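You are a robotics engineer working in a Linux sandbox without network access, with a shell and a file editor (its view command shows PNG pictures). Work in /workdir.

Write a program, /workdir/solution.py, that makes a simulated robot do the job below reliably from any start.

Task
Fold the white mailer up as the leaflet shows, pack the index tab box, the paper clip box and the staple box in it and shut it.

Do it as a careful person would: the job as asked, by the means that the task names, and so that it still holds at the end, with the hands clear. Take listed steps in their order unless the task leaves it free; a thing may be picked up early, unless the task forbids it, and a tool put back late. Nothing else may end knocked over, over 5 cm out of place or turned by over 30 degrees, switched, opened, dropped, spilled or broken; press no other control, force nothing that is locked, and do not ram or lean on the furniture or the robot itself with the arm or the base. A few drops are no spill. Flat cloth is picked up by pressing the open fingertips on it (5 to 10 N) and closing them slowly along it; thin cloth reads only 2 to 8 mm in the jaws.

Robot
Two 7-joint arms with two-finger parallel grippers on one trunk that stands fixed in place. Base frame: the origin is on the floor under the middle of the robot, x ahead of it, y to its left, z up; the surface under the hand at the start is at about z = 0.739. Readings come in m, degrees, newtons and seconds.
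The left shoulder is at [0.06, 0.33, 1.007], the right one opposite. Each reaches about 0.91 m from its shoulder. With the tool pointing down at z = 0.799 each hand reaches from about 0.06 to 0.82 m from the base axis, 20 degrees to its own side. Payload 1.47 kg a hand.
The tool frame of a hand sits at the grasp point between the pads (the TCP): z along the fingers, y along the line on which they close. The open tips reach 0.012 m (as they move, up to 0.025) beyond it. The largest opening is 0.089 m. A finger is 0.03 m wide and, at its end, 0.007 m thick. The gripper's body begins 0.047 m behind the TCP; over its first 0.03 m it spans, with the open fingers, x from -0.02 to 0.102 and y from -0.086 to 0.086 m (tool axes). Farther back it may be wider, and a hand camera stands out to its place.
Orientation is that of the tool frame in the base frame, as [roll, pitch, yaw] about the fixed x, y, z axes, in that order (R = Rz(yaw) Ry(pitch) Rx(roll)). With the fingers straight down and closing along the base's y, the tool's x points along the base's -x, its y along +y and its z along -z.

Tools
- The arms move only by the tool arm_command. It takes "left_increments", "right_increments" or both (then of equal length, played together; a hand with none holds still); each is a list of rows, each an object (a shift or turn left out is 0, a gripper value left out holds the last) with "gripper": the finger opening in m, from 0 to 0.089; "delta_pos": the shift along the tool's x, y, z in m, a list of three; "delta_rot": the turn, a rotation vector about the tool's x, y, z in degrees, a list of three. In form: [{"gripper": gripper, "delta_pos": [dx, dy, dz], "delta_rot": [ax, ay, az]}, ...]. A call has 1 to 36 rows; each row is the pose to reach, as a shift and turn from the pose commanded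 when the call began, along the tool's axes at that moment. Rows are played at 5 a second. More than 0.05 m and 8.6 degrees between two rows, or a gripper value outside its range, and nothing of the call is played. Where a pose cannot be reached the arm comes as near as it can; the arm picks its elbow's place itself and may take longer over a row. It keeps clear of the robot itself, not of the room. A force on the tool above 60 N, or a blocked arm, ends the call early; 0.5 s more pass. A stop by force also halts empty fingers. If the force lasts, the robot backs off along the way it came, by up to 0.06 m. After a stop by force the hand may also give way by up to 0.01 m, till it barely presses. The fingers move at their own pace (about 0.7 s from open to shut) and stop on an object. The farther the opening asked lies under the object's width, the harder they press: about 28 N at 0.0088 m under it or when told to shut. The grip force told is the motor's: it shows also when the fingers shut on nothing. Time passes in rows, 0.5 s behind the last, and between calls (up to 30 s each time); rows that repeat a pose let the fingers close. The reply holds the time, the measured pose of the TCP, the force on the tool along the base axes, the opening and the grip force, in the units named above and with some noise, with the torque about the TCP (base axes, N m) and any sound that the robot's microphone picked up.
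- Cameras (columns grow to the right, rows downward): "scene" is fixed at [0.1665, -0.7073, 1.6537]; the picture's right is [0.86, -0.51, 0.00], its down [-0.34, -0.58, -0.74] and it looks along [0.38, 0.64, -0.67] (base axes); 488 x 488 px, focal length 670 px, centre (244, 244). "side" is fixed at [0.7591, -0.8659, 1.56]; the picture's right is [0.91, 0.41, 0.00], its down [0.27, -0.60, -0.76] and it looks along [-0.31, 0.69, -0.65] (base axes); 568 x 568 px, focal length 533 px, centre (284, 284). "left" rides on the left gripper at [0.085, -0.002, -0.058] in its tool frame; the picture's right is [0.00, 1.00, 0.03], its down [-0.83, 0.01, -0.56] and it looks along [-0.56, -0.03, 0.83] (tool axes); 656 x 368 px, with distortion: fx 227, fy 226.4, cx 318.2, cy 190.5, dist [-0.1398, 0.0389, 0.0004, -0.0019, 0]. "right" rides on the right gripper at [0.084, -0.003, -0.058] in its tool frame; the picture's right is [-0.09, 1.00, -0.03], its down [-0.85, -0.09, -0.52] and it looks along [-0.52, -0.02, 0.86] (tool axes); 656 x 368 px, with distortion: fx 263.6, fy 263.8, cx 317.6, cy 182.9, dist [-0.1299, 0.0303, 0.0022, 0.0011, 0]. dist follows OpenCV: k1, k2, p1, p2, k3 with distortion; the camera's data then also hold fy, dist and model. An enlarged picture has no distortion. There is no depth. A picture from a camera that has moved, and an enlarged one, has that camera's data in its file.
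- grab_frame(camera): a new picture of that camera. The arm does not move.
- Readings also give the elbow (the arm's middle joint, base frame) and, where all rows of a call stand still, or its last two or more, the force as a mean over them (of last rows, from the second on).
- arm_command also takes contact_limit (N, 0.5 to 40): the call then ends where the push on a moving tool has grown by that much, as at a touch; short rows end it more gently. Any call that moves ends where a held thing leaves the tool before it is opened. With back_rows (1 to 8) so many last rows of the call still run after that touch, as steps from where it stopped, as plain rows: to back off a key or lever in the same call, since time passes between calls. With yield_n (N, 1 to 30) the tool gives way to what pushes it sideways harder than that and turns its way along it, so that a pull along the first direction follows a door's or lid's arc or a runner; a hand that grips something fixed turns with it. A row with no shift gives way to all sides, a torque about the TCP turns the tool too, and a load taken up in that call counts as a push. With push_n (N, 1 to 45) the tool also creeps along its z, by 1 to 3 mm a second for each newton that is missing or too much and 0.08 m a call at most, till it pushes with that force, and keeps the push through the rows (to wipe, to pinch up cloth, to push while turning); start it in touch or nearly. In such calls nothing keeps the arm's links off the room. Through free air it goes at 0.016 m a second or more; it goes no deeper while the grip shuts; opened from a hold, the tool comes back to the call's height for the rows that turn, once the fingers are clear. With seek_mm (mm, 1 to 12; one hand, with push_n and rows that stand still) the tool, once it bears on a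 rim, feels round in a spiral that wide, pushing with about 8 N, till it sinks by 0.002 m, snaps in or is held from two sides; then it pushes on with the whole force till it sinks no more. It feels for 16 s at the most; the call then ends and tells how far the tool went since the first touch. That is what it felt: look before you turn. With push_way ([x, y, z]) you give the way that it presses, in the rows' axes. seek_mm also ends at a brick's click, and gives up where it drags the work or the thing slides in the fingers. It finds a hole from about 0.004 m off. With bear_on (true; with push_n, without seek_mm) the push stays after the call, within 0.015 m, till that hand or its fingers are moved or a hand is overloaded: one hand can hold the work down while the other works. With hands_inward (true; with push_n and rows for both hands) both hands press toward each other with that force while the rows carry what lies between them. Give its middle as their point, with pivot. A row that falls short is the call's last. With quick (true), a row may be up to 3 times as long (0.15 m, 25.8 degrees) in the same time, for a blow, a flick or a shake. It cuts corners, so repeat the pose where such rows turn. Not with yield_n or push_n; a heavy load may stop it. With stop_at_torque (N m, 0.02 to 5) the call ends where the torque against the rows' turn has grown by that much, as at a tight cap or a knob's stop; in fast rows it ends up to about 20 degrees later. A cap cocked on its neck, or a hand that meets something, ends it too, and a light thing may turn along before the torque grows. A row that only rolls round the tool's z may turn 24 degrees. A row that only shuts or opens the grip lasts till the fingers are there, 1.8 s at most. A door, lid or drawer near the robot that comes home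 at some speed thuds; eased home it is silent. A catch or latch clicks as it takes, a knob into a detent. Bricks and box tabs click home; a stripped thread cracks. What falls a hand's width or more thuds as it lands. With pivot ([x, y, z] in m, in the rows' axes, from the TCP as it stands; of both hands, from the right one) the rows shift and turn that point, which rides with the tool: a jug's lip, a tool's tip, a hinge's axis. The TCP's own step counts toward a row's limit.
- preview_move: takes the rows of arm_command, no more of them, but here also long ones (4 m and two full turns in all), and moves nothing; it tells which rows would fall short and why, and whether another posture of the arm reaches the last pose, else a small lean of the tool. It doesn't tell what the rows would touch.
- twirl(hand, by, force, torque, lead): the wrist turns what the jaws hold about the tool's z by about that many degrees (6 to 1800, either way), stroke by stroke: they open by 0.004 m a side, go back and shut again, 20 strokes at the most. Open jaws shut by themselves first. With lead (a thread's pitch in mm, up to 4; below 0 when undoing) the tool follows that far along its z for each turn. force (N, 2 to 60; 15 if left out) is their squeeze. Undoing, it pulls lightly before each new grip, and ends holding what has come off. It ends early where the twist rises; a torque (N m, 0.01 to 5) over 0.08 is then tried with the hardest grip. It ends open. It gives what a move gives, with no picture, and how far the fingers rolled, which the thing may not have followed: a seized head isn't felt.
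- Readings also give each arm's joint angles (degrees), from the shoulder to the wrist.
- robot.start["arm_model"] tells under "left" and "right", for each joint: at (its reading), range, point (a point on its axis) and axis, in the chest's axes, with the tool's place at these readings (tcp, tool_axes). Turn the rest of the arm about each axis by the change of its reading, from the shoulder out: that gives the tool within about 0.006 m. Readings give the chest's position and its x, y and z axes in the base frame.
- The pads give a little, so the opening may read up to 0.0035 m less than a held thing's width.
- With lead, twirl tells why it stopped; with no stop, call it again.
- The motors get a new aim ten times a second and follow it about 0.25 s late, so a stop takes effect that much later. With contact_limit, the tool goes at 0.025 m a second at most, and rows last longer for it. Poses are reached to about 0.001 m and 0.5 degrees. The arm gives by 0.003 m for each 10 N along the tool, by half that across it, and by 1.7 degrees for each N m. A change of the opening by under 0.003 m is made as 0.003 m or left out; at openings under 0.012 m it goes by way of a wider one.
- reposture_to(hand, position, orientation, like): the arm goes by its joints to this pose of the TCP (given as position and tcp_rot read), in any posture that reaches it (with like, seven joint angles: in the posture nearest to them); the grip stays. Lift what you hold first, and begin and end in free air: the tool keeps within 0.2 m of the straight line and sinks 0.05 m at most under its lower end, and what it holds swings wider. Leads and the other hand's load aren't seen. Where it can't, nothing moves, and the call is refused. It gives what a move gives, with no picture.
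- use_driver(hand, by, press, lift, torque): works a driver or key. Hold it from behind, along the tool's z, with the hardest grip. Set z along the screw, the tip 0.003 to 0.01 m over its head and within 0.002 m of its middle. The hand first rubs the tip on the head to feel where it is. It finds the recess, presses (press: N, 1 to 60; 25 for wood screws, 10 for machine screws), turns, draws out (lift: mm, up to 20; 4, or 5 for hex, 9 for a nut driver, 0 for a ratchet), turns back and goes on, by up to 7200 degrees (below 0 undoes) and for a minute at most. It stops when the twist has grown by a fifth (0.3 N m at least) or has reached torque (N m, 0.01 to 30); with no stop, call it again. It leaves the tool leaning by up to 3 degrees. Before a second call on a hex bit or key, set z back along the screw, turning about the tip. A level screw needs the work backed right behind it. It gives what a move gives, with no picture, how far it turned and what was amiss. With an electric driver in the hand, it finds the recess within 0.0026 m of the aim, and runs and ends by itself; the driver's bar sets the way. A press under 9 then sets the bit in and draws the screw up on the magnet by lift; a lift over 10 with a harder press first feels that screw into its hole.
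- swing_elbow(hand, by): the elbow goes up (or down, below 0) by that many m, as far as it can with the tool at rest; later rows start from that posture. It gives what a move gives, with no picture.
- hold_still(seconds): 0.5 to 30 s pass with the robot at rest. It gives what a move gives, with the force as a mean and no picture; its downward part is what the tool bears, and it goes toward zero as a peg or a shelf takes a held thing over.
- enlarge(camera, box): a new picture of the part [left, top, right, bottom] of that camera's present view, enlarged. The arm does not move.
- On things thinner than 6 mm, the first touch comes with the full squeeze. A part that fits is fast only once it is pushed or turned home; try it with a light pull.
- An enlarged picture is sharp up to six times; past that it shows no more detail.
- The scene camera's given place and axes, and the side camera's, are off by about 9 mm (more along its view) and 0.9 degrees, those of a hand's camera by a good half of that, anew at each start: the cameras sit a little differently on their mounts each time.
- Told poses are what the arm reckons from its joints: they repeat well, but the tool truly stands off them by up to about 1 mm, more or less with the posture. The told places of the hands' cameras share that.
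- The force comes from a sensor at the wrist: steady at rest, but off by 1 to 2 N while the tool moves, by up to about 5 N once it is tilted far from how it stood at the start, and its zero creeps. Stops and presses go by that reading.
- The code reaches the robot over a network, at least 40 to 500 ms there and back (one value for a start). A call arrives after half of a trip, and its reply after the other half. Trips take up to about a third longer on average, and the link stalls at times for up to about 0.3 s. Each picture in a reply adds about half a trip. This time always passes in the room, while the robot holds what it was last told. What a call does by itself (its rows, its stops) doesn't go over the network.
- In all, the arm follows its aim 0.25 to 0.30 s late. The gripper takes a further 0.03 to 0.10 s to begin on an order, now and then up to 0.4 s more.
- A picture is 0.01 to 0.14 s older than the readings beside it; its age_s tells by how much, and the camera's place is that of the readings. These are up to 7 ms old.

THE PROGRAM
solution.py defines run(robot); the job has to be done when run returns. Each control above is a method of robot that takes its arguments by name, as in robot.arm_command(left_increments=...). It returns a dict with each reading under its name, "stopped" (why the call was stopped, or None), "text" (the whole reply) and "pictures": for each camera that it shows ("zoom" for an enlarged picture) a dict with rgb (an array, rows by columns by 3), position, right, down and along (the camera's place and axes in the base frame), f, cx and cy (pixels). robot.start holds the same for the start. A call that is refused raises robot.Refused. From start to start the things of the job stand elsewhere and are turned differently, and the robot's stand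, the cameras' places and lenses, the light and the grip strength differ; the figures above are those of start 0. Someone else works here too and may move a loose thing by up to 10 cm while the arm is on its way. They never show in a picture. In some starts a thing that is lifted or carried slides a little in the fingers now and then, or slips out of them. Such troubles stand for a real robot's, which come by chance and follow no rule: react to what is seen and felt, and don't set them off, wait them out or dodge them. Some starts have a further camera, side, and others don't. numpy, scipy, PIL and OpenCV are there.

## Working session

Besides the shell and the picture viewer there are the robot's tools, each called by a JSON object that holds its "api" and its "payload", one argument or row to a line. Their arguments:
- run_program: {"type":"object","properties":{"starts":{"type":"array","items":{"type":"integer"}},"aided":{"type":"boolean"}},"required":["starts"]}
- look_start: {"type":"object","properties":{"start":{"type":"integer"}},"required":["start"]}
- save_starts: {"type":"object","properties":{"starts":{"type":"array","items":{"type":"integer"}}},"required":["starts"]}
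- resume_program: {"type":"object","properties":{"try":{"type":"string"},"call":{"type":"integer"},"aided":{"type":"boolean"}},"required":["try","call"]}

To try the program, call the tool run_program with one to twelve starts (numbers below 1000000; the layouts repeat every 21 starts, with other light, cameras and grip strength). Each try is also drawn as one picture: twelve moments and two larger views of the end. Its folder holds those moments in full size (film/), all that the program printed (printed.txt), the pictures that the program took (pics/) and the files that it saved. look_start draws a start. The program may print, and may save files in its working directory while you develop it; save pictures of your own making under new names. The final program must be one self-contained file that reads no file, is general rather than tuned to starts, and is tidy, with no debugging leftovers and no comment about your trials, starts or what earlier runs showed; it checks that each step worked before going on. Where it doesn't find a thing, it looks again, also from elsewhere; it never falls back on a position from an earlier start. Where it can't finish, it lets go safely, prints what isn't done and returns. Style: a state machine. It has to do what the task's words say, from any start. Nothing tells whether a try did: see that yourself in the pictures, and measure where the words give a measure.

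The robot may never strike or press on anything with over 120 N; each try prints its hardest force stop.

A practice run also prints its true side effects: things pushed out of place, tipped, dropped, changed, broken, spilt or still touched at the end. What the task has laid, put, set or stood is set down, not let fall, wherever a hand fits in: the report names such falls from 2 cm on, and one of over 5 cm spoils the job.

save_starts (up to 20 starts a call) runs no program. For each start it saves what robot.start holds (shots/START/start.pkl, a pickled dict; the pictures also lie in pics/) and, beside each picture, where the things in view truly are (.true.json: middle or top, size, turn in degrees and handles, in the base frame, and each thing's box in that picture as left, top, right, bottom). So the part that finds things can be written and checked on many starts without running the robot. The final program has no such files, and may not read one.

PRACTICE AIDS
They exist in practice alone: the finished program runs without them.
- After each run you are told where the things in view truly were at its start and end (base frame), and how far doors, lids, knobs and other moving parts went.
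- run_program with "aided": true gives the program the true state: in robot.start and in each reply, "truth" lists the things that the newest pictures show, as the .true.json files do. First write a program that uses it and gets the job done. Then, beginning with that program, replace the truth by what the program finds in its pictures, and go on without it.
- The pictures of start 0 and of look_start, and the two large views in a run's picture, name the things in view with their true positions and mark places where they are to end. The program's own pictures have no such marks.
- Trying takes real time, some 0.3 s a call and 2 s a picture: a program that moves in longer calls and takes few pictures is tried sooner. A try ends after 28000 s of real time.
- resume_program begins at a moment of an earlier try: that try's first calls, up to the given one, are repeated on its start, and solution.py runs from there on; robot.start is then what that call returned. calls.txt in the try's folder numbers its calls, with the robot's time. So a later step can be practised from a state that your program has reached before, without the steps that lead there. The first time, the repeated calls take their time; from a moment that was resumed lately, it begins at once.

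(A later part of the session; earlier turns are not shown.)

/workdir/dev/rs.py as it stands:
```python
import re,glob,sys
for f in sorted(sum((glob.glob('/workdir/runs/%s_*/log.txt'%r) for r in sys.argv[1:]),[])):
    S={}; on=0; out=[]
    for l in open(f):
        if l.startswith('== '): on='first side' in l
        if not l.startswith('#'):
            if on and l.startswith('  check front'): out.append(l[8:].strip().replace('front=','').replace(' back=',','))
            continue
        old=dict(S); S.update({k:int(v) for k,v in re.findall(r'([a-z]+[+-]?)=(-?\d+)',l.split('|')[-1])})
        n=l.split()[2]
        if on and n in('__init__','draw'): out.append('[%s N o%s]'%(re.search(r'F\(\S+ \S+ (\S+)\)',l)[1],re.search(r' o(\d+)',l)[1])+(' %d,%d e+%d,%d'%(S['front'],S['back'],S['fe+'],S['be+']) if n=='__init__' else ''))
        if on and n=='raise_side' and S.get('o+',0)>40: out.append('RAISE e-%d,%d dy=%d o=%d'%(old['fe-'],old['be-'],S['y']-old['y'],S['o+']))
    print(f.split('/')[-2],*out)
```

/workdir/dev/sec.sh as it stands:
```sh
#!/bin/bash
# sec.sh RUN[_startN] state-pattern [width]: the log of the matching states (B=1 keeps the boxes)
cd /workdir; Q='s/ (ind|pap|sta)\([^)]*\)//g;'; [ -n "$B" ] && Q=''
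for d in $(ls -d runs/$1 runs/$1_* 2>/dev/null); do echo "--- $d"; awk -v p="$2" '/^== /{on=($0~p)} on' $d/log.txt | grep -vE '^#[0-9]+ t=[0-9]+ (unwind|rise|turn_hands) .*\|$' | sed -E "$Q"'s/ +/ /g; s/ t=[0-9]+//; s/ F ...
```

{"api": "run_program", "payload": {
  "starts": [72,75,76,77,78,80,82],
  "aided": true
}}

```text
start 72: the program ran to its end; ended at 722 s after 496 calls; force stops 0; side effects: none; picture: runs/096_start72/film.png
truly, at the start (base frame, m): white mailer middle [0.578, -0.143, 0.743], turned 47.0 degrees; index tab box middle [0.784, -0.352, 0.749], turned -36.0 degrees; white mailer inside top [0.575, -0.141, 0.744], turned 47.0 degrees; paper clip box middle [0.814, -0.194, 0.75], turned 1.0 degrees; staple box middle [0.688, 0.257, 0.749], turned 69.0 degrees; white mailer right lid wing middle [0.525, 0.051, 0.743], turned to 0.0 degrees (shut 90.0, open 0.0); white mailer tuck flap middle [0.394, 0.03, 0.743], turned to -0.0 degrees (shut 90.0, open 0.0); white mailer lid middle [0.453, -0.026, 0.743], turned to -0.0 degrees (shut 90.0, open 0.0); white mailer left inner wall middle [0.443, -0.287, 0.743], turned to 0.0 degrees (shut 90.0, open 0.0); white mailer right back ear middle [0.594, -0.002, 0.743], turned to 0.0 degrees (shut 90.0, open 0.0); white mailer left wall top middle [0.467, -0.261, 0.743], turned to 0.0 degrees (shut 90.0, open 0.0); white mailer left outer wall middle [0.492, -0.235, 0.743], turned to -0.0 degrees (shut 90.0, open 0.0); white mailer back wall middle [0.515, -0.084, 0.743], turned to -0.0 degrees (shut 90.0, open 0.0); white mailer left back ear middle [0.438, -0.168, 0.743], turned to 0.0 degrees (shut 90.0, open 0.0); white mailer left lid wing middle [0.38, -0.103, 0.743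], turned to 0.0 degrees (shut 90.0, open 0.0); white mailer left front ear middle [0.562, -0.285, 0.743], turned to -0.0 degrees (shut 90.0, open 0.0)
truly, at the end (base frame, m): white mailer middle [0.436, -0.001, 0.743], turned 89.0 degrees; index tab box middle [0.43, -0.002, 0.752], turned 179.0 degrees; white mailer inside top [0.432, -0.001, 0.744], turned 89.0 degrees; paper clip box middle [0.432, -0.001, 0.77], turned -1.0 degrees; staple box middle [0.433, -0.001, 0.787], turned -1.0 degrees; white mailer left wall top middle [0.435, -0.091, 0.807], turned to 93.9 degrees (shut 90.0, open 0.0); white mailer right wall top middle [0.437, 0.089, 0.807], turned to 92.8 degrees (shut 90.0, open 0.0); white mailer left front ear middle [0.465, -0.091, 0.774], turned to 89.5 degrees (shut 90.0, open 0.0); white mailer right front ear middle [0.467, 0.089, 0.774], turned to 89.5 degrees (shut 90.0, open 0.0); white mailer left outer wall middle [0.435, -0.094, 0.775], turned to 89.6 degrees (shut 90.0, open 0.0); white mailer right outer wall middle [0.437, 0.093, 0.775], turned to 89.6 degrees (shut 90.0, open 0.0); white mailer left inner wall middle [0.435, -0.087, 0.775], turned to 85.4 degrees (shut 90.0, open 0.0); white mailer left lid wing middle [0.433, -0.083, 0.781], turned to 89.0 degrees (shut 90.0, open 0.0); white mailer right inner wall middle [0.437, 0.086, 0.775], turned to 86.6 degrees (shut 90.0, open 0.0); white mailer right lid wing middle [0.435, 0.082, 0.781], turned to 89.1 degrees (shut 90.0, open 0.0); white mailer left back ear middle [0.405, -0.091, 0.773], turned to 89.5 degrees (shut 90.0, open 0.0)
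truly, parts that move: white mailer right lid wing turns from 90 (shut) to 0 (open) degrees: 0 at the start, 0 to 96.7 on the way, 89.1 at the end; white mailer tuck flap turns from 90 (shut) to 0 (open) degrees: -0 at the start, -0 to 110.2 on the way, 88.2 at the end; white mailer lid turns from 90 (shut) to 0 (open) degrees: -0 at the start, -0 to 91.4 on the way, 91.4 at the end; white mailer left inner wall turns from 90 (shut) to 0 (open) degrees: 0 at the start, 0 to 103.4 on the way, 85.4 at the end; white mailer right back ear turns from 90 (shut) to 0 (open) degrees: 0 at the start, -18.6 to 169.4 on the way, 89.5 at the end; white mailer left wall top turns from 90 (shut) to 0 (open) degrees: 0 at the start, 0 to 99 on the way, 93.9 at the end; white mailer left outer wall turns from 90 (shut) to 0 (open) degrees: -0 at the start, -0.6 to 90.5 on the way, 89.6 at the end; white mailer back wall turns from 90 (shut) to 0 (open) degrees: -0 at the start, -0 to 145.7 on the way, 91.2 at the end
The mailer is folded, packed and shut.

start 75: the program ran to its end; ended at 1157 s after 675 calls; force stops 0; side effects: none; picture: runs/096_start75/film.png
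truly, at the start (base frame, m): white mailer middle [0.513, 0.039, 0.737], turned -90.0 degrees; index tab box middle [0.878, -0.277, 0.743], turned -166.0 degrees; white mailer inside top [0.517, 0.039, 0.739], turned -90.0 degrees; paper clip box middle [0.651, -0.209, 0.744], turned 108.0 degrees; staple box middle [0.388, 0.296, 0.744], turned -135.0 degrees; white mailer right inner wall middle [0.513, -0.158, 0.737], turned to 0.0 degrees (shut 90.0, open 0.0); white mailer right wall top middle [0.513, -0.123, 0.737], turned to 0.0 degrees (shut 90.0, open 0.0); white mailer right outer wall middle [0.513, -0.087, 0.737], turned to -0.0 degrees (shut 90.0, open 0.0); white mailer right front ear middle [0.428, -0.075, 0.737], turned to -0.0 degrees (shut 90.0, open 0.0); white mailer right back ear middle [0.598, -0.075, 0.737], turned to 0.0 degrees (shut 90.0, open 0.0); white mailer left front ear middle [0.428, 0.153, 0.737], turned to -0.0 degrees (shut 90.0, open 0.0); white mailer left wall top middle [0.513, 0.201, 0.737], turned to 0.0 degrees (shut 90.0, open 0.0); white mailer left outer wall middle [0.513, 0.165, 0.737], turned to -0.0 degrees (shut 90.0, open 0.0); white mailer left inner wall middle [0.513, 0.236, 0.737], turned to 0.0 degrees (shut 90.0, open 0.0); white mailer right lid wing middle [0.684, -0.067, 0.737], turned to 0.0 degrees (shut 90.0, open 0.0); white mailer front wall middle [0.427, 0.039, 0.737], turned to 0.0 degrees (shut 90.0, open 0.0)
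truly, at the end (base frame, m): white mailer middle [0.439, -0.002, 0.737], turned 90.0 degrees; index tab box middle [0.44, -0.001, 0.746], turned 180.0 degrees; white mailer inside top [0.435, -0.002, 0.739], turned 90.0 degrees; paper clip box middle [0.437, -0.002, 0.762], turned -1.0 degrees; staple box middle [0.436, -0.002, 0.779], turned 180.0 degrees; white mailer left wall top middle [0.44, -0.092, 0.802], turned to 94.5 degrees (shut 90.0, open 0.0); white mailer right wall top middle [0.439, 0.088, 0.802], turned to 92.6 degrees (shut 90.0, open 0.0); white mailer left front ear middle [0.47, -0.092, 0.769], turned to 89.5 degrees (shut 90.0, open 0.0); white mailer left outer wall middle [0.44, -0.096, 0.77], turned to 89.6 degrees (shut 90.0, open 0.0); white mailer right outer wall middle [0.439, 0.091, 0.77], turned to 89.6 degrees (shut 90.0, open 0.0); white mailer left inner wall middle [0.44, -0.089, 0.77], turned to 85.6 degrees (shut 90.0, open 0.0); white mailer left lid wing middle [0.438, -0.085, 0.776], turned to 88.3 degrees (shut 90.0, open 0.0); white mailer right inner wall middle [0.439, 0.084, 0.77], turned to 86.8 degrees (shut 90.0, open 0.0); white mailer right lid wing middle [0.438, 0.08, 0.776], turned to 89.1 degrees (shut 90.0, open 0.0); white mailer left back ear middle [0.41, -0.092, 0.768], turned to 89.5 degrees (shut 90.0, open 0.0); white mailer right back ear middle [0.41, 0.088, 0.768], turned to 89.5 degrees (shut 90.0, open 0.0)
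truly, parts that move: white mailer right inner wall turns from 90 (shut) to 0 (open) degrees: 0 at the start, 0 to 109.4 on the way, 86.8 at the end; white mailer right wall top turns from 90 (shut) to 0 (open) degrees: 0 at the start, 0 to 95.7 on the way, 92.6 at the end; white mailer right outer wall turns from 90 (shut) to 0 (open) degrees: -0 at the start, -0.1 to 90.4 on the way, 89.6 at the end; white mailer right front ear turns from 90 (shut) to 0 (open) degrees: -0 at the start, -15.9 to 172 on the way, 89.5 at the end; white mailer right back ear turns from 90 (shut) to 0 (open) degrees: 0 at the start, -16.6 to 171.5 on the way, 89.5 at the end; white mailer left front ear turns from 90 (shut) to 0 (open) degrees: -0 at the start, -15.8 to 172 on the way, 89.5 at the end; white mailer left wall top turns from 90 (shut) to 0 (open) degrees: 0 at the start, 0 to 99 on the way, 94.5 at the end; white mailer left outer wall turns from 90 (shut) to 0 (open) degrees: -0 at the start, -0.1 to 90.4 on the way, 89.6 at the end
Could not lift the back wall: it has slipped off the finger.
Could not lock the first side: the inner wall is jammed.
Could not lock the first side: the panel ('outer', 1) stands at 9 degrees.
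The mailer is folded, packed and shut.

start 76: the program ran to its end; ended at 956 s after 540 calls; force stops 0; side effects: none; picture: runs/096_start76/film.png
truly, at the start (base frame, m): white mailer middle [0.62, -0.024, 0.74], turned 144.0 degrees; index tab box middle [0.562, 0.354, 0.746], turned -103.0 degrees; white mailer inside top [0.618, -0.028, 0.742], turned 144.0 degrees; paper clip box middle [0.707, -0.211, 0.747], turned -171.0 degrees; staple box middle [0.611, -0.335, 0.747], turned -94.0 degrees; white mailer tuck flap middle [0.473, -0.23, 0.74], turned to -0.0 degrees (shut 90.0, open 0.0); white mailer left lid wing middle [0.607, -0.225, 0.74], turned to 0.0 degrees (shut 90.0, open 0.0); white mailer lid middle [0.52, -0.164, 0.74], turned to -0.0 degrees (shut 90.0, open 0.0); white mailer left back ear middle [0.663, -0.16, 0.74], turned to 0.0 degrees (shut 90.0, open 0.0); white mailer back wall middle [0.57, -0.095, 0.74], turned to -0.0 degrees (shut 90.0, open 0.0); white mailer right lid wing middle [0.434, -0.102, 0.74], turned to 0.0 degrees (shut 90.0, open 0.0); white mailer right inner wall middle [0.46, 0.09, 0.74], turned to 0.0 degrees (shut 90.0, open 0.0); white mailer right wall top middle [0.489, 0.07, 0.74], turned to 0.0 degrees (shut 90.0, open 0.0); white mailer right back ear middle [0.478, -0.027, 0.74], turned to 0.0 degrees (shut 90.0, open 0.0); white mailer right outer wall middle [0.518, 0.049, 0.74], turned to -0.0 degrees (shut 90.0, open 0.0); white mailer right front ear middle [0.577, 0.111, 0.74], turned to -0.0 degrees (shut 90.0, open 0.0)
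truly, at the end (base frame, m): white mailer middle [0.433, 0.0, 0.74], turned 90.0 degrees; index tab box middle [0.431, 0.0, 0.749], turned -180.0 degrees; white mailer inside top [0.429, 0.0, 0.742], turned 90.0 degrees; paper clip box middle [0.429, -0.001, 0.765], turned 180.0 degrees; staple box middle [0.431, -0.002, 0.782], turned -180.0 degrees; white mailer left wall top middle [0.433, -0.091, 0.805], turned to 93.2 degrees (shut 90.0, open 0.0); white mailer right wall top middle [0.432, 0.09, 0.805], turned to 92.7 degrees (shut 90.0, open 0.0); white mailer left front ear middle [0.464, -0.09, 0.772], turned to 89.5 degrees (shut 90.0, open 0.0); white mailer right front ear middle [0.463, 0.09, 0.772], turned to 89.5 degrees (shut 90.0, open 0.0); white mailer left outer wall middle [0.433, -0.094, 0.773], turned to 89.6 degrees (shut 90.0, open 0.0); white mailer right outer wall middle [0.432, 0.093, 0.773], turned to 89.6 degrees (shut 90.0, open 0.0); white mailer left inner wall middle [0.433, -0.087, 0.773], turned to 86.3 degrees (shut 90.0, open 0.0); white mailer left lid wing middle [0.432, -0.083, 0.779], turned to 88.9 degrees (shut 90.0, open 0.0); white mailer right inner wall middle [0.432, 0.086, 0.773], turned to 86.7 degrees (shut 90.0, open 0.0); white mailer right lid wing middle [0.431, 0.082, 0.779], turned to 89.1 degrees (shut 90.0, open 0.0); white mailer left back ear middle [0.404, -0.091, 0.771], turned to 89.5 degrees (shut 90.0, open 0.0)
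truly, parts that move: white mailer tuck flap turns from 90 (shut) to 0 (open) degrees: -0 at the start, -0.4 to 109 on the way, 88.2 at the end; white mailer left lid wing turns from 90 (shut) to 0 (open) degrees: 0 at the start, 0 to 95.7 on the way, 88.9 at the end; white mailer lid turns from 90 (shut) to 0 (open) degrees: -0 at the start, -0 to 91.4 on the way, 91.4 at the end; white mailer left back ear turns from 90 (shut) to 0 (open) degrees: 0 at the start, -11 to 170.9 on the way, 89.5 at the end; white mailer back wall turns from 90 (shut) to 0 (open) degrees: -0 at the start, -0 to 143.1 on the way, 91.2 at the end; white mailer right lid wing turns from 90 (shut) to 0 (open) degrees: 0 at the start, 0 to 97.9 on the way, 89.1 at the end; white mailer right inner wall turns from 90 (shut) to 0 (open) degrees: 0 at the start, 0 to 110.5 on the way, 86.7 at the end; white mailer right wall top turns from 90 (shut) to 0 (open) degrees: 0 at the start, 0 to 98.5 on the way, 92.7 at the end
The mailer is folded, packed and shut.

start 77: the program ran to its end; ended at 897 s after 517 calls; force stops 0; side effects: none; picture: runs/096_start77/film.png
truly, at the start (base frame, m): white mailer middle [0.558, 0.147, 0.746], turned 135.0 degrees; index tab box middle [0.694, -0.142, 0.752], turned -158.0 degrees; white mailer inside top [0.555, 0.144, 0.748], turned 135.0 degrees; paper clip box middle [0.811, -0.004, 0.754], turned 24.0 degrees; staple box middle [0.713, 0.35, 0.753], turned -49.0 degrees; white mailer left lid wing middle [0.512, -0.049, 0.746], turned to 0.0 degrees (shut 90.0, open 0.0); white mailer tuck flap middle [0.38, -0.033, 0.746], turned to -0.0 degrees (shut 90.0, open 0.0); white mailer lid middle [0.437, 0.025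, 0.746], turned to -0.0 degrees (shut 90.0, open 0.0); white mailer left back ear middle [0.579, 0.006, 0.746], turned to 0.0 degrees (shut 90.0, open 0.0); white mailer back wall middle [0.497, 0.085, 0.746], turned to -0.0 degrees (shut 90.0, open 0.0); white mailer right lid wing middle [0.362, 0.1, 0.746], turned to 0.0 degrees (shut 90.0, open 0.0); white mailer left outer wall middle [0.647, 0.058, 0.746], turned to -0.0 degrees (shut 90.0, open 0.0); white mailer right back ear middle [0.417, 0.167, 0.746], turned to 0.0 degrees (shut 90.0, open 0.0); white mailer left wall top middle [0.673, 0.033, 0.746], turned to 0.0 degrees (shut 90.0, open 0.0); white mailer left inner wall middle [0.698, 0.008, 0.746], turned to 0.0 degrees (shut 90.0, open 0.0); white mailer right inner wall middle [0.418, 0.286, 0.746], turned to 0.0 degrees (shut 90.0, open 0.0)
truly, at the end (base frame, m): white mailer middle [0.434, 0.0, 0.746], turned 90.0 degrees; index tab box middle [0.43, 0.0, 0.755], turned 180.0 degrees; white mailer inside top [0.43, 0.0, 0.748], turned 90.0 degrees; paper clip box middle [0.43, 0.0, 0.772], turned 0.0 degrees; staple box middle [0.429, 0.0, 0.789], turned 0.0 degrees; white mailer left wall top middle [0.434, -0.09, 0.811], turned to 93.7 degrees (shut 90.0, open 0.0); white mailer right wall top middle [0.434, 0.09, 0.811], turned to 92.8 degrees (shut 90.0, open 0.0); white mailer left front ear middle [0.464, -0.09, 0.778], turned to 89.5 degrees (shut 90.0, open 0.0); white mailer left outer wall middle [0.434, -0.093, 0.779], turned to 89.6 degrees (shut 90.0, open 0.0); white mailer right outer wall middle [0.434, 0.094, 0.779], turned to 89.6 degrees (shut 90.0, open 0.0); white mailer left inner wall middle [0.434, -0.086, 0.779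], turned to 85.6 degrees (shut 90.0, open 0.0); white mailer left lid wing middle [0.432, -0.082, 0.785], turned to 89.0 degrees (shut 90.0, open 0.0); white mailer right inner wall middle [0.434, 0.086, 0.779], turned to 86.5 degrees (shut 90.0, open 0.0); white mailer right lid wing middle [0.433, 0.082, 0.785], turned to 89.1 degrees (shut 90.0, open 0.0); white mailer left back ear middle [0.404, -0.09, 0.777], turned to 89.5 degrees (shut 90.0, open 0.0); white mailer right back ear middle [0.404, 0.09, 0.777], turned to 89.5 degrees (shut 90.0, open 0.0)
truly, parts that move: white mailer left lid wing turns from 90 (shut) to 0 (open) degrees: 0 at the start, 0 to 97.1 on the way, 89 at the end; white mailer tuck flap turns from 90 (shut) to 0 (open) degrees: -0 at the start, -0.5 to 107.4 on the way, 88.2 at the end; white mailer lid turns from 90 (shut) to 0 (open) degrees: -0 at the start, -0 to 91.4 on the way, 91.4 at the end; white mailer left back ear turns from 90 (shut) to 0 (open) degrees: 0 at the start, -9.5 to 172 on the way, 89.5 at the end; white mailer back wall turns from 90 (shut) to 0 (open) degrees: -0 at the start, -0 to 142.6 on the way, 91.2 at the end; white mailer right lid wing turns from 90 (shut) to 0 (open) degrees: 0 at the start, 0 to 96.6 on the way, 89.1 at the end; white mailer left outer wall turns from 90 (shut) to 0 (open) degrees: -0 at the start, -0.1 to 90.5 on the way, 89.6 at the end; white mailer right back ear turns from 90 (shut) to 0 (open) degrees: 0 at the start, -9.9 to 172 on the way, 89.5 at the end
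The mailer is folded, packed and shut.

start 78: the program ran to its end; ended at 953 s after 703 calls; force stops 0; side effects: none; picture: runs/096_start78/film.png
truly, at the start (base frame, m): white mailer middle [0.524, 0.028, 0.734], turned -107.0 degrees; index tab box middle [0.409, 0.287, 0.74], turned -8.0 degrees; white mailer inside top [0.528, 0.027, 0.735], turned -107.0 degrees; paper clip box middle [0.665, -0.225, 0.74], turned -91.0 degrees; staple box middle [0.515, -0.324, 0.741], turned 157.0 degrees; white mailer left front ear middle [0.477, 0.162, 0.734], turned to -0.0 degrees (shut 90.0, open 0.0); white mailer front wall middle [0.442, 0.054, 0.734], turned to 0.0 degrees (shut 90.0, open 0.0); white mailer left outer wall middle [0.562, 0.148, 0.734], turned to -0.0 degrees (shut 90.0, open 0.0); white mailer left wall top middle [0.573, 0.182, 0.734], turned to 0.0 degrees (shut 90.0, open 0.0); white mailer left inner wall middle [0.584, 0.216, 0.734], turned to 0.0 degrees (shut 90.0, open 0.0); white mailer left back ear middle [0.64, 0.111, 0.734], turned to 0.0 degrees (shut 90.0, open 0.0); white mailer right front ear middle [0.409, -0.055, 0.734], turned to -0.0 degrees (shut 90.0, open 0.0); white mailer back wall middle [0.607, 0.002, 0.734], turned to -0.0 degrees (shut 90.0, open 0.0); white mailer right inner wall middle [0.465, -0.16, 0.734], turned to 0.0 degrees (shut 90.0, open 0.0); white mailer right outer wall middle [0.487, -0.092, 0.734], turned to -0.0 degrees (shut 90.0, open 0.0); white mailer right wall top middle [0.476, -0.127, 0.734], turned to 0.0 degrees (shut 90.0, open 0.0)
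truly, at the end (base frame, m): white mailer middle [0.447, -0.002, 0.734], turned 90.0 degrees; index tab box middle [0.441, -0.002, 0.743], turned 0.0 degrees; white mailer inside top [0.443, -0.002, 0.735], turned 90.0 degrees; staple box middle [0.444, -0.002, 0.776], turned 180.0 degrees; white mailer left wall top middle [0.447, -0.092, 0.798], turned to 94.7 degrees (shut 90.0, open 0.0); white mailer right wall top middle [0.446, 0.089, 0.798], turned to 92.7 degrees (shut 90.0, open 0.0); white mailer left front ear middle [0.477, -0.092, 0.765], turned to 89.5 degrees (shut 90.0, open 0.0); white mailer right front ear middle [0.477, 0.089, 0.765], turned to 89.5 degrees (shut 90.0, open 0.0); white mailer left outer wall middle [0.447, -0.095, 0.766], turned to 89.6 degrees (shut 90.0, open 0.0); white mailer right outer wall middle [0.446, 0.092, 0.766], turned to 89.6 degrees (shut 90.0, open 0.0); white mailer left inner wall middle [0.447, -0.089, 0.766], turned to 85.7 degrees (shut 90.0, open 0.0); white mailer left lid wing middle [0.446, -0.084, 0.772], turned to 88.0 degrees (shut 90.0, open 0.0); white mailer right inner wall middle [0.446, 0.085, 0.766], turned to 86.7 degrees (shut 90.0, open 0.0); white mailer right lid wing middle [0.445, 0.081, 0.772], turned to 89.1 degrees (shut 90.0, open 0.0); white mailer left back ear middle [0.417, -0.092, 0.764], turned to 89.5 degrees (shut 90.0, open 0.0); white mailer lid middle [0.446, -0.002, 0.796], turned to 91.4 degrees (shut 90.0, open 0.0)
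truly, parts that move: white mailer left front ear turns from 90 (shut) to 0 (open) degrees: -0 at the start, -31.3 to 172 on the way, 89.5 at the end; white mailer front wall turns from 90 (shut) to 0 (open) degrees: 0 at the start, 0 to 149.9 on the way, 89.2 at the end; white mailer left outer wall turns from 90 (shut) to 0 (open) degrees: -0 at the start, -0.1 to 90.4 on the way, 89.6 at the end; white mailer left wall top turns from 90 (shut) to 0 (open) degrees: 0 at the start, 0 to 98.8 on the way, 94.7 at the end; white mailer left inner wall turns from 90 (shut) to 0 (open) degrees: 0 at the start, 0 to 109.7 on the way, 85.7 at the end; white mailer left back ear turns from 90 (shut) to 0 (open) degrees: 0 at the start, -30.7 to 171.6 on the way, 89.5 at the end; white mailer right front ear turns from 90 (shut) to 0 (open) degrees: -0 at the start, -31.3 to 172 on the way, 89.5 at the end; white mailer back wall turns from 90 (shut) to 0 (open) degrees: -0 at the start, -0 to 149.4 on the way, 91.2 at the end
Could not lift the back wall: it has slipped off the finger.
The mailer is folded, packed and shut.

start 80: the program ran to its end; ended at 760 s after 508 calls; force stops 0; side effects: none; picture: runs/096_start80/film.png
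truly, at the start (base frame, m): white mailer middle [0.504, -0.1, 0.74], turned 166.0 degrees; index tab box middle [0.686, -0.351, 0.747], turned -90.0 degrees; white mailer inside top [0.503, -0.104, 0.741], turned 166.0 degrees; paper clip box middle [0.576, 0.343, 0.747], turned -55.0 degrees; staple box middle [0.801, -0.145, 0.746], turned 131.0 degrees; white mailer back wall middle [0.484, -0.185, 0.74], turned to -0.0 degrees (shut 90.0, open 0.0); white mailer lid middle [0.464, -0.267, 0.74], turned to -0.0 degrees (shut 90.0, open 0.0); white mailer right lid wing middle [0.361, -0.242, 0.74], turned to 0.0 degrees (shut 90.0, open 0.0); white mailer right back ear middle [0.374, -0.156, 0.74], turned to 0.0 degrees (shut 90.0, open 0.0); white mailer tuck flap middle [0.445, -0.346, 0.74], turned to -0.0 degrees (shut 90.0, open 0.0); white mailer left lid wing middle [0.567, -0.292, 0.74], turned to 0.0 degrees (shut 90.0, open 0.0); white mailer left back ear middle [0.595, -0.21, 0.74], turned to 0.0 degrees (shut 90.0, open 0.0); white mailer right outer wall middle [0.382, -0.071, 0.74], turned to -0.0 degrees (shut 90.0, open 0.0); white mailer right wall top middle [0.347, -0.062, 0.74], turned to 0.0 degrees (shut 90.0, open 0.0); white mailer right front ear middle [0.414, 0.009, 0.74], turned to -0.0 degrees (shut 90.0, open 0.0); white mailer left outer wall middle [0.627, -0.13, 0.74], turned to -0.0 degrees (shut 90.0, open 0.0)
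truly, at the end (base frame, m): white mailer middle [0.443, -0.002, 0.74], turned 90.0 degrees; index tab box middle [0.44, 0.0, 0.75], turned 0.0 degrees; white mailer inside top [0.439, -0.002, 0.741], turned 90.0 degrees; paper clip box middle [0.439, -0.003, 0.767], turned -1.0 degrees; staple box middle [0.44, -0.003, 0.783], turned -1.0 degrees; white mailer left wall top middle [0.442, -0.092, 0.805], turned to 93.9 degrees (shut 90.0, open 0.0); white mailer right wall top middle [0.443, 0.088, 0.805], turned to 92.6 degrees (shut 90.0, open 0.0); white mailer left front ear middle [0.473, -0.092, 0.771], turned to 89.5 degrees (shut 90.0, open 0.0); white mailer right front ear middle [0.473, 0.088, 0.771], turned to 89.5 degrees (shut 90.0, open 0.0); white mailer left outer wall middle [0.442, -0.095, 0.773], turned to 89.6 degrees (shut 90.0, open 0.0); white mailer right outer wall middle [0.443, 0.092, 0.773], turned to 89.6 degrees (shut 90.0, open 0.0); white mailer left inner wall middle [0.442, -0.088, 0.772], turned to 85.6 degrees (shut 90.0, open 0.0); white mailer left lid wing middle [0.441, -0.084, 0.779], turned to 88.9 degrees (shut 90.0, open 0.0); white mailer right inner wall middle [0.443, 0.085, 0.773], turned to 86.8 degrees (shut 90.0, open 0.0); white mailer right lid wing middle [0.442, 0.081, 0.779], turned to 89.1 degrees (shut 90.0, open 0.0); white mailer left back ear middle [0.413, -0.092, 0.771], turned to 89.5 degrees (shut 90.0, open 0.0)
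truly, parts that move: white mailer back wall turns from 90 (shut) to 0 (open) degrees: -0 at the start, -0 to 147.8 on the way, 91.2 at the end; white mailer lid turns from 90 (shut) to 0 (open) degrees: -0 at the start, -0 to 91.4 on the way, 91.4 at the end; white mailer right lid wing turns from 90 (shut) to 0 (open) degrees: 0 at the start, 0 to 97 on the way, 89.1 at the end; white mailer right back ear turns from 90 (shut) to 0 (open) degrees: 0 at the start, -25.1 to 171.4 on the way, 89.5 at the end; white mailer tuck flap turns from 90 (shut) to 0 (open) degrees: -0 at the start, -0 to 112.9 on the way, 88.2 at the end; white mailer left lid wing turns from 90 (shut) to 0 (open) degrees: 0 at the start, 0 to 97.3 on the way, 88.9 at the end; white mailer left back ear turns from 90 (shut) to 0 (open) degrees: 0 at the start, -25.1 to 171.4 on the way, 89.5 at the end; white mailer right outer wall turns from 90 (shut) to 0 (open) degrees: -0 at the start, -0.1 to 90.4 on the way, 89.6 at the end
The mailer is folded, packed and shut.

start 82: the program ran to its end; ended at 641 s after 385 calls; force stops 0; side effects: none; picture: runs/096_start82/film.png
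truly, at the start (base frame, m): white mailer middle [0.518, -0.089, 0.75], turned -105.0 degrees; index tab box middle [0.602, -0.426, 0.757], turned -107.0 degrees; white mailer inside top [0.522, -0.09, 0.752], turned -105.0 degrees; paper clip box middle [0.849, -0.23, 0.757], turned 19.0 degrees; staple box middle [0.559, 0.209, 0.757], turned 7.0 degrees; white mailer left front ear middle [0.466, 0.043, 0.75], turned to -0.0 degrees (shut 90.0, open 0.0); white mailer left outer wall middle [0.551, 0.033, 0.75], turned to -0.0 degrees (shut 90.0, open 0.0); white mailer left wall top middle [0.56, 0.067, 0.75], turned to 0.0 degrees (shut 90.0, open 0.0); white mailer front wall middle [0.435, -0.066, 0.75], turned to 0.0 degrees (shut 90.0, open 0.0); white mailer left inner wall middle [0.57, 0.101, 0.75], turned to 0.0 degrees (shut 90.0, open 0.0); white mailer left back ear middle [0.63, -0.001, 0.75], turned to 0.0 degrees (shut 90.0, open 0.0); white mailer right inner wall middle [0.466, -0.279, 0.75], turned to 0.0 degrees (shut 90.0, open 0.0); white mailer right wall top middle [0.475, -0.245, 0.75], turned to 0.0 degrees (shut 90.0, open 0.0); white mailer right outer wall middle [0.485, -0.21, 0.75], turned to -0.0 degrees (shut 90.0, open 0.0); white mailer back wall middle [0.602, -0.111, 0.75], turned to -0.0 degrees (shut 90.0, open 0.0); white mailer right front ear middle [0.406, -0.176, 0.75], turned to -0.0 degrees (shut 90.0, open 0.0)
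truly, at the end (base frame, m): white mailer middle [0.538, 0.013, 0.75], turned 87.0 degrees; index tab box middle [0.602, -0.426, 0.757], turned -107.0 degrees; white mailer inside top [0.534, 0.013, 0.752], turned 87.0 degrees; paper clip box middle [0.659, -0.57, 0.757], turned -10.0 degrees; staple box middle [0.599, 0.299, 0.757], turned 18.0 degrees; white mailer left front ear middle [0.586, -0.096, 0.786], turned to 47.3 degrees (shut 90.0, open 0.0); white mailer left wall top middle [0.53, -0.149, 0.751], turned to 0.1 degrees (shut 90.0, open 0.0); white mailer left inner wall middle [0.528, -0.184, 0.751], turned to 0.0 degrees (shut 90.0, open 0.0); white mailer left back ear middle [0.492, -0.086, 0.786], turned to 61.5 degrees (shut 90.0, open 0.0); white mailer left outer wall middle [0.532, -0.113, 0.751], turned to 0.5 degrees (shut 90.0, open 0.0); white mailer left lid wing middle [0.456, -0.089, 0.865], turned to -1.0 degrees (shut 90.0, open 0.0); white mailer front wall middle [0.607, 0.01, 0.779], turned to 61.9 degrees (shut 90.0, open 0.0); white mailer lid middle [0.462, 0.016, 0.865], turned to 8.4 degrees (shut 90.0, open 0.0); white mailer back wall middle [0.476, 0.016, 0.782], turned to 75.4 degrees (shut 90.0, open 0.0); white mailer tuck flap middle [0.453, 0.017, 0.946], turned to -0.0 degrees (shut 90.0, open 0.0); white mailer right inner wall middle [0.543, 0.129, 0.832], turned to 42.9 degrees (shut 90.0, open 0.0)
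truly, parts that move: white mailer left front ear turns from 90 (shut) to 0 (open) degrees: -0 at the start, -7.2 to 172 on the way, 47.3 at the end; white mailer left outer wall turns from 90 (shut) to 0 (open) degrees: -0 at the start, -0.1 to 14.6 on the way, 0.5 at the end; white mailer left wall top turns from 90 (shut) to 0 (open) degrees: 0 at the start, 0 to 0.5 on the way, 0.1 at the end; white mailer front wall turns from 90 (shut) to 0 (open) degrees: 0 at the start, 0 to 141.8 on the way, 61.9 at the end; white mailer left inner wall turns from 90 (shut) to 0 (open) degrees: 0 at the start, 0 to 0 on the way, 0 at the end; white mailer left back ear turns from 90 (shut) to 0 (open) degrees: 0 at the start, -7.4 to 172 on the way, 61.5 at the end; white mailer right inner wall turns from 90 (shut) to 0 (open) degrees: 0 at the start, 0 to 83.8 on the way, 42.9 at the end; white mailer right wall top turns from 90 (shut) to 0 (open) degrees: 0 at the start, 0 to 97.5 on the way, 34.8 at the end
Could not lock the first side: the mailer is not seen as it should be.
Could not lock the first side: the mailer is not seen as it should be.
Could not lock the first side: the mailer is not seen as it should be.
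Not done: lock the first side, lock the other side, place the tray, pack the index tab box, pack the paper clip box, pack the staple box, fold the wings, fold the tuck flap, tuck the flap in, press the lid home.
```

```bash
cd /workdir; python3 dev/rs.py 096 | cut -c1-330; dev/sec.sh 096_start82 'first side' | grep -vE 'feel_desk|pry' | head -62
```

```text
096_start72 [22 N o61] 71,70 e+90,88 71/71,69/71 [16 N o40] 85/85,83/85 [16 N o51] 82/81,80/82 RAISE e-81,81 dy=0 o=85 82/82,82/82 [13 N o40] 89/82,88/82
096_start75 [22 N o66] 70,67 e+89,91 69/69,66/67 [19 N o41] 84/83,82/84 RAISE e-84,83 dy=0 o=84 85/85,85/85 [13 N o35] 90/85,89/85 [15 N o39] 88/85,88/85 [18 N o53] 74,77 e+77,89 74/75,77/77 [16 N o44] 81/82,81/81 RAISE e-65,61 dy=2 o=50 82/83,83/82 [14 N o32] 87/83,87/82 [16 N o32] 87/83,87/82 [18 N o49] 79,76 e+89,92 80/80,75/
096_start76 [26 N o65] 68,71 e+90,91 68/68,71/72 [21 N o44] 84/84,83/84 RAISE e-84,81 dy=0 o=85 86/85,85/85 [16 N o40] 89/85,88/85 92/91,90/91 [19 N o46] 90/91,90/91 [23 N o48] 86/91,88/91 [17 N o47] 92/91,90/91 [18 N o53] 90/91,90/91 [27 N o53]
096_start77 [25 N o67] 72,63 e+90,90 72/72,64/65 [22 N o41] 83/82,83/84 RAISE e-88,86 dy=0 o=87 85/83,85/85 [19 N o38] 88/83,87/85
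096_start78 [23 N o64] 70,68 e+89,92 70/70,67/68 [19 N o40] 83/83,83/83 RAISE e-83,81 dy=0 o=86 86/85,86/85 [15 N o37] 90/85,89/85 [15 N o40] 88/85,88/85
096_start80 [22 N o66] 66,72 e+90,89 65/65,70/72 [18 N o42] 84/83,83/84 RAISE e-84,82 dy=0 o=86 85/85,86/86 [15 N o38] 90/85,88/86
096_start82 [23 N o69] 72,61 e+90,90 73/72,61/62 [18 N o42] 83/82,82/83 RAISE e-85,88 dy=0 o=87 85/84,85/84 [15 N o37] 89/84,88/84 [24 N o67] 78,57 e+87,86 78/78,57/58 [17 N o40] 86/85,85/86 [12 N o54] 83/84,88/87 [2 N o63] [2 N o59] 68,89 e+87,86
--- runs/096_start82
== lock the first side call 269
#270 approach L(209.2 -25.6 23.9) o60.0
 look37 0.86 err(-0.0 -0.6 0.1) 
 look38 0.86 err(0.5 0.1 0.1) 
 check i+=20/18
#288 lift_off R(-145.0 0.7 32.5) F(-0 -2 -2)
#289 approach R(-74.8 5.9 93.4) F(1 -2 -1) o70.0
 look39 0.82 err(0.6 -0.2 0.1) 
#292 __init__ R(-75.2 5.8 78.6) F(-1 -3 23) o69.6
 look40 0.82 err(0.6 -0.2 0.0) 
 check front=73/72 back=61/62
#295 draw R(-76.1 0.7 73.0) F(-2 -1 18) o42.0 | fe-=87 front=82 be-=91 back=83
 look41 0.83 err(0.2 -0.6 -0.1) 
 check front=83/82 back=82/83
#298 raise_side L(270.9 -14.9 31.5) | fe-=85 front=84 be-=88 back=84
#299 raise_side L(95.1 -14.2 90.7) F(1 0 2) | fe-=82 be-=86 i+=25 r+=5 o+=87
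 look42 0.80 err(-0.6 -0.7 0.1) 
 check o+=86/87
 look43 0.80 err(-0.4 -0.9 -0.1) tuck=4/-0
 check front=85/84 back=85/84
#304 draw R(-76.8 0.8 69.5) F(-1 -3 15) o37.6 | fe-=84
 look44 0.78 err(-0.1 0.2 -0.0) front=89/84 tuck=9/-0
 check front=89/84 back=88/84
#307 fold_rim L(81.3 -17.3 79.2) F(6 -0 6) | fe-=86 i+=34 r+=28 o+=90
#308 fold_rim L(70.0 -15.9 62.7) F(2 1 8) | i+=26 r+=98
#309 fold_rim L(91.1 -14.4 55.1) o76.0 | y=-8 fe-=83 be-=84 i+=31 r+=79 o+=77
#310 roll_side L(83.1 -17.4 32.5) F(4 2 10) o68.4/26 | y=-23 fe-=109 be-=109 i+=84 r+=35 o+=57 be+=86
#311 roll_side L(79.9 -16.0 22.5) F(4 2 16) o64.4/23 | y=-39 fe-=131 be-=142 i+=70 r+=47 o+=46 back=90 fe+=87 lid=8 w-=-4
#312 roll_side L(81.9 -15.6 22.1) F(-5 1 13) o64.4/24 | y=-37 front=91
#313 roll_side L(79.6 -16.7 22.2) F(4 3 16) o64.4/24 | y=-39
#314 roll_side L(80.2 -16.3 21.8) F(-4 0 13) o64.4/24 | be-=144
#315 roll_side L(79.9 -16.4 22.2) F(4 2 14) o64.4/23
#316 roll_side L(80.6 -15.9 21.9) F(-4 -0 13) o64.4/24
#317 roll_side L(79.8 -16.5 22.2) F(4 2 14) o64.4/23
#318 roll_side L(80.4 -15.9 22.1) F(-4 -0 13) o64.4/24
#319 roll_side L(79.1 -16.6 22.0) F(3 2 14) o64.0/24 | be-=146 back=89
#320 roll_side L(79.5 -16.1 21.8) F(-4 0 13) o64.4/24 | w-=-2
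#321 roll_side L(79.3 -16.1 21.9) F(3 2 14) o64.0/24
#322 roll_side L(79.9 -15.8 21.8) F(-4 -1 13) o64.4/24
#323 roll_side L(79.3 -16.5 21.8) F(3 3 14) o64.0/23
#324 roll_side L(83.1 -13.2 84.4) F(0 -2 -1) o62.4/19 | x=539 y=-12 yaw=92 fe-=101 o-=14 be-=133 i+=72 r+=20 o+=55 back=74
 LOOK45 FAILED
!! FAILURE lock the first side : the mailer is not seen as it should be
#327 let_go L(82.8 -23.2 191.4) o87.2 | x=551 yaw=90 fe-=93 o-=0 front=92 be-=122 i+=43 back=65
#328 let_go R(-152.4 3.4 96.7) F(0 -2 -1) o61.6 | x=577 yaw=83 fe-=87 be-=93 r+=35
#329 rise L(82.6 -23.3 266.7) o87.2 R(-152.1 3.4 279.3) F(0 -2 -2) o61.6 | o+=50
#335 study L(209.2 -69.8 120.9) R(-209.5 -70.5 119.9) F(-0 -2 -1)
 look46 0.75 err(0.6 -0.8 -0.2) front=79/92 back=55/65 tuck=7/-0 fe+=100/88 be+=96/87 o+=44/50 r+=87/35 i+=100/43
== lock the first side call 337
#338 approach R(-145.1 0.8 26.4) F(-0 -2 -2) | front=78
 look47 0.74 err(0.2 -0.2 -0.2) back=56/65 tuck=5/-0 be+=91/87 o+=44/50 r+=87/35 i+=100/43
#341 hold_down R(-145.5 -0.3 6.1) F(-0 -2 -2)
#342 bear_down R(-145.7 -0.4 6.0) F(1 -0 42)
#343 hold_side_panel L(210.1 -69.6 121.1)
#344 lift_off R(-143.6 -0.8 33.5) F(-0 -2 -2)
#345 approach R(-75.3 10.9 91.4) F(0 -2 -1) o68.0 | back=57
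 look48 0.75 err(-0.1 -1.7 -0.4) be+=81/87 o+=45/50 r+=87/35 i+=100/43
#348 __init__ R(-75.5 11.1 78.3) F(-0 -3 24) o67.6
 look49 0.74 err(-0.2 -2.3 -0.4) o+=45/50 r+=88/35 i+=99/43
 check front=78/78 back=57/58
#351 draw R(-77.4 1.1 71.6) F(-3 -1 17) o40.0 | fe-=81 front=84 be-=87 back=85
```

```bash
cd /workdir && dev/sec.sh 096_start75 'first side' | grep -vE 'feel_desk|pry|look' | sed -n '12,42p'; dev/sec.sh 096_start76 'first side' | grep -vE 'feel_desk|pry|look' | sed -n '12,44p'; grep -hE 'fold_rim.* o7[0-9]' runs/09[26]_*/log.txt | sed -E 's/.*\|//; s/ (ind|pap|sta)\([^)]*\)//g' | grep -oE '\bo[+-]=[0-9]+' | paste -sd' '
```

```text
#346 raise_side L(94.7 -14.3 90.8) F(1 0 2) | i+=27 r+=6 o+=84
 check o+=84/85
 check front=85/85 back=85/85
#351 draw R(-78.0 0.5 68.4) F(-0 -1 13) o35.6 | i+=26
 check front=90/85 back=89/85
#354 draw R(-78.5 -0.2 69.0) F(-2 2 15) o39.6 | fe-=82 be-=81
 check front=88/85 back=88/85
#357 fold_rim L(79.7 -16.5 79.4) F(4 1 6) | i+=36 r+=33 o+=90
#358 fold_rim L(68.7 -15.4 61.0) F(-1 -0 5) | i+=34 r+=88 o+=87 be+=89
#359 fold_rim L(91.5 -14.2 55.8) F(0 1 2) o76.0 | r+=77 o+=75
#360 roll_side L(83.3 -16.7 35.3) F(5 8 17) o67.3/19 | i+=62 r+=24 front=88
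!! FAILURE lock the first side : the inner wall is jammed
#361 let_go R(-151.7 1.8 104.8) o64.8 | y=-33 i+=69 r+=35 o+=58 fe+=77 fe-=71 be-=69
#362 let_go L(82.8 -25.5 135.0) o88.9 | i+=35 r+=46 o+=50
#363 rise L(82.6 -25.9 267.7) o88.9 R(-151.0 1.9 278.8) o64.8 | lid=5
#369 study L(210.0 -69.5 121.3) R(-210.2 -70.5 120.8)
== lock the first side call 371
#372 approach R(-146.6 0.4 27.0) | front=74 back=74
#375 approach R(-145.9 0.0 27.2)
#378 hold_down R(-146.1 0.3 6.5)
#379 bear_down R(-146.2 0.4 5.9) F(2 3 42)
#380 hold_side_panel L(209.2 -69.3 120.7)
#381 lift_off R(-143.2 1.5 33.7)
#382 approach R(-75.4 0.1 91.1) o54.0
#385 __init__ R(-78.0 0.8 73.3) F(-2 1 18) o53.6 | fe-=68 be-=65 back=77
 check front=74/75 back=77/77
#388 draw R(-78.3 0.5 70.5) F(-2 -1 16) o44.3 | fe-=65 front=82 be-=61 back=81
 check front=81/82 back=81/81
#391 raise_side L(270.2 -13.9 30.6) | y=-31 be-=58
#392 raise_side L(94.6 -13.2 91.5) | i+=42 r+=56 o+=31 fe+=80 fe-=63
 check o+=71/31
#275 raise_side L(95.0 -14.2 91.7) | i+=28 r+=6 o+=85
 check o+=84/85
 check front=86/85 back=85/85
#280 draw R(-78.0 1.7 69.7) F(-2 -1 16) o40.0
 check front=89/85 back=88/85
#283 fold_rim L(80.4 -16.0 79.6) F(6 0 4) | x=531 yaw=90 i+=36 r+=29 o+=90
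#284 fold_rim L(70.5 -15.4 63.5) F(2 2 7) | i+=29 r+=92
#285 fold_rim L(91.5 -14.7 56.3) F(1 -0 2) o76.0/1 | i+=34 r+=77 be+=90 o+=74
#286 roll_side L(81.8 -14.0 22.7) F(1 -0 2) o25.6/4 stopped in row 5 (left hand): the held thing left the tool | be-=84 i+=62 r+=98 o+=90 front=87 fe-=87
#287 roll_side R(-78.4 0.3 70.5) F(-3 0 23) o39.2 | i+=67 r+=94
#288 roll_side L(81.7 -14.5 21.8) o24.8/1 | be-=81 front=90 fe-=82
#289 roll_side L(79.7 -12.0 9.1) o34.0 | i+=62 r+=97
#290 roll_side L(90.5 -12.6 9.8) F(3 0 3) o9.5/24 | i+=110 r+=70
#291 roll_side L(89.1 -12.4 9.3) o13.7 | be-=80 i+=107
#292 roll_side L(82.5 -11.8 82.5) o49.7
#295 lock_side L(87.8 -12.5 72.6)
#296 lock_side L(87.7 -12.0 69.6) F(0 2 32)
#297 lock_side L(88.5 -11.9 85.5)
#298 lock_side L(88.4 -11.8 140.0) | back=91
 check o+=89/90 r+=120/70 i+=56/107
 check front=92/91 back=90/91
#303 draw R(-79.5 1.0 68.8) F(-3 1 19) o46.8 | be-=76 fe-=78
 check front=90/91 back=90/91
#306 draw R(-79.1 -0.2 72.3) F(-4 0 23) o48.8 | be-=80 i+=62 r+=50
 check front=86/91 back=88/91
#309 draw R(-78.2 1.1 68.0) F(-2 -0 17) o47.2 | be-=76 fe-=77
 check front=92/91 back=90/91
#312 draw R(-79.7 0.9 69.1) F(-3 1 18) o53.3 | be-=73 fe-=74
 check front=90/91 back=90/91
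#315 draw R(-77.7 -0.8 74.9) F(-4 -0 27) o53.3 | be-=84 back=80 front=78 fe-=82
#316 gather_side L(204.7 -14.7 46.3) o66.1 | be-=73 back=88 o+=51 front=86 fe-=74
#317 gather_side L(67.4 -14.0 57.6) F(3 1 -0) o60.8/1 | y=-8 be-=72 o+=90
#318 roll_side L(83.2 -14.9 22.5) F(4 -2 2) o23.2/3 | i+=88 r+=76
o+=76 o-=76 o+=75 o-=76 o+=75 o-=76 o+=76 o-=76 o+=75 o-=76 o+=75 o-=79 o+=76 o-=75 o+=76 o-=75 o+=75 o+=17 o-=75 o+=74 o-=75 o+=77 o-=76 o+=76 o-=75 o+=75 o-=75 o+=77
```

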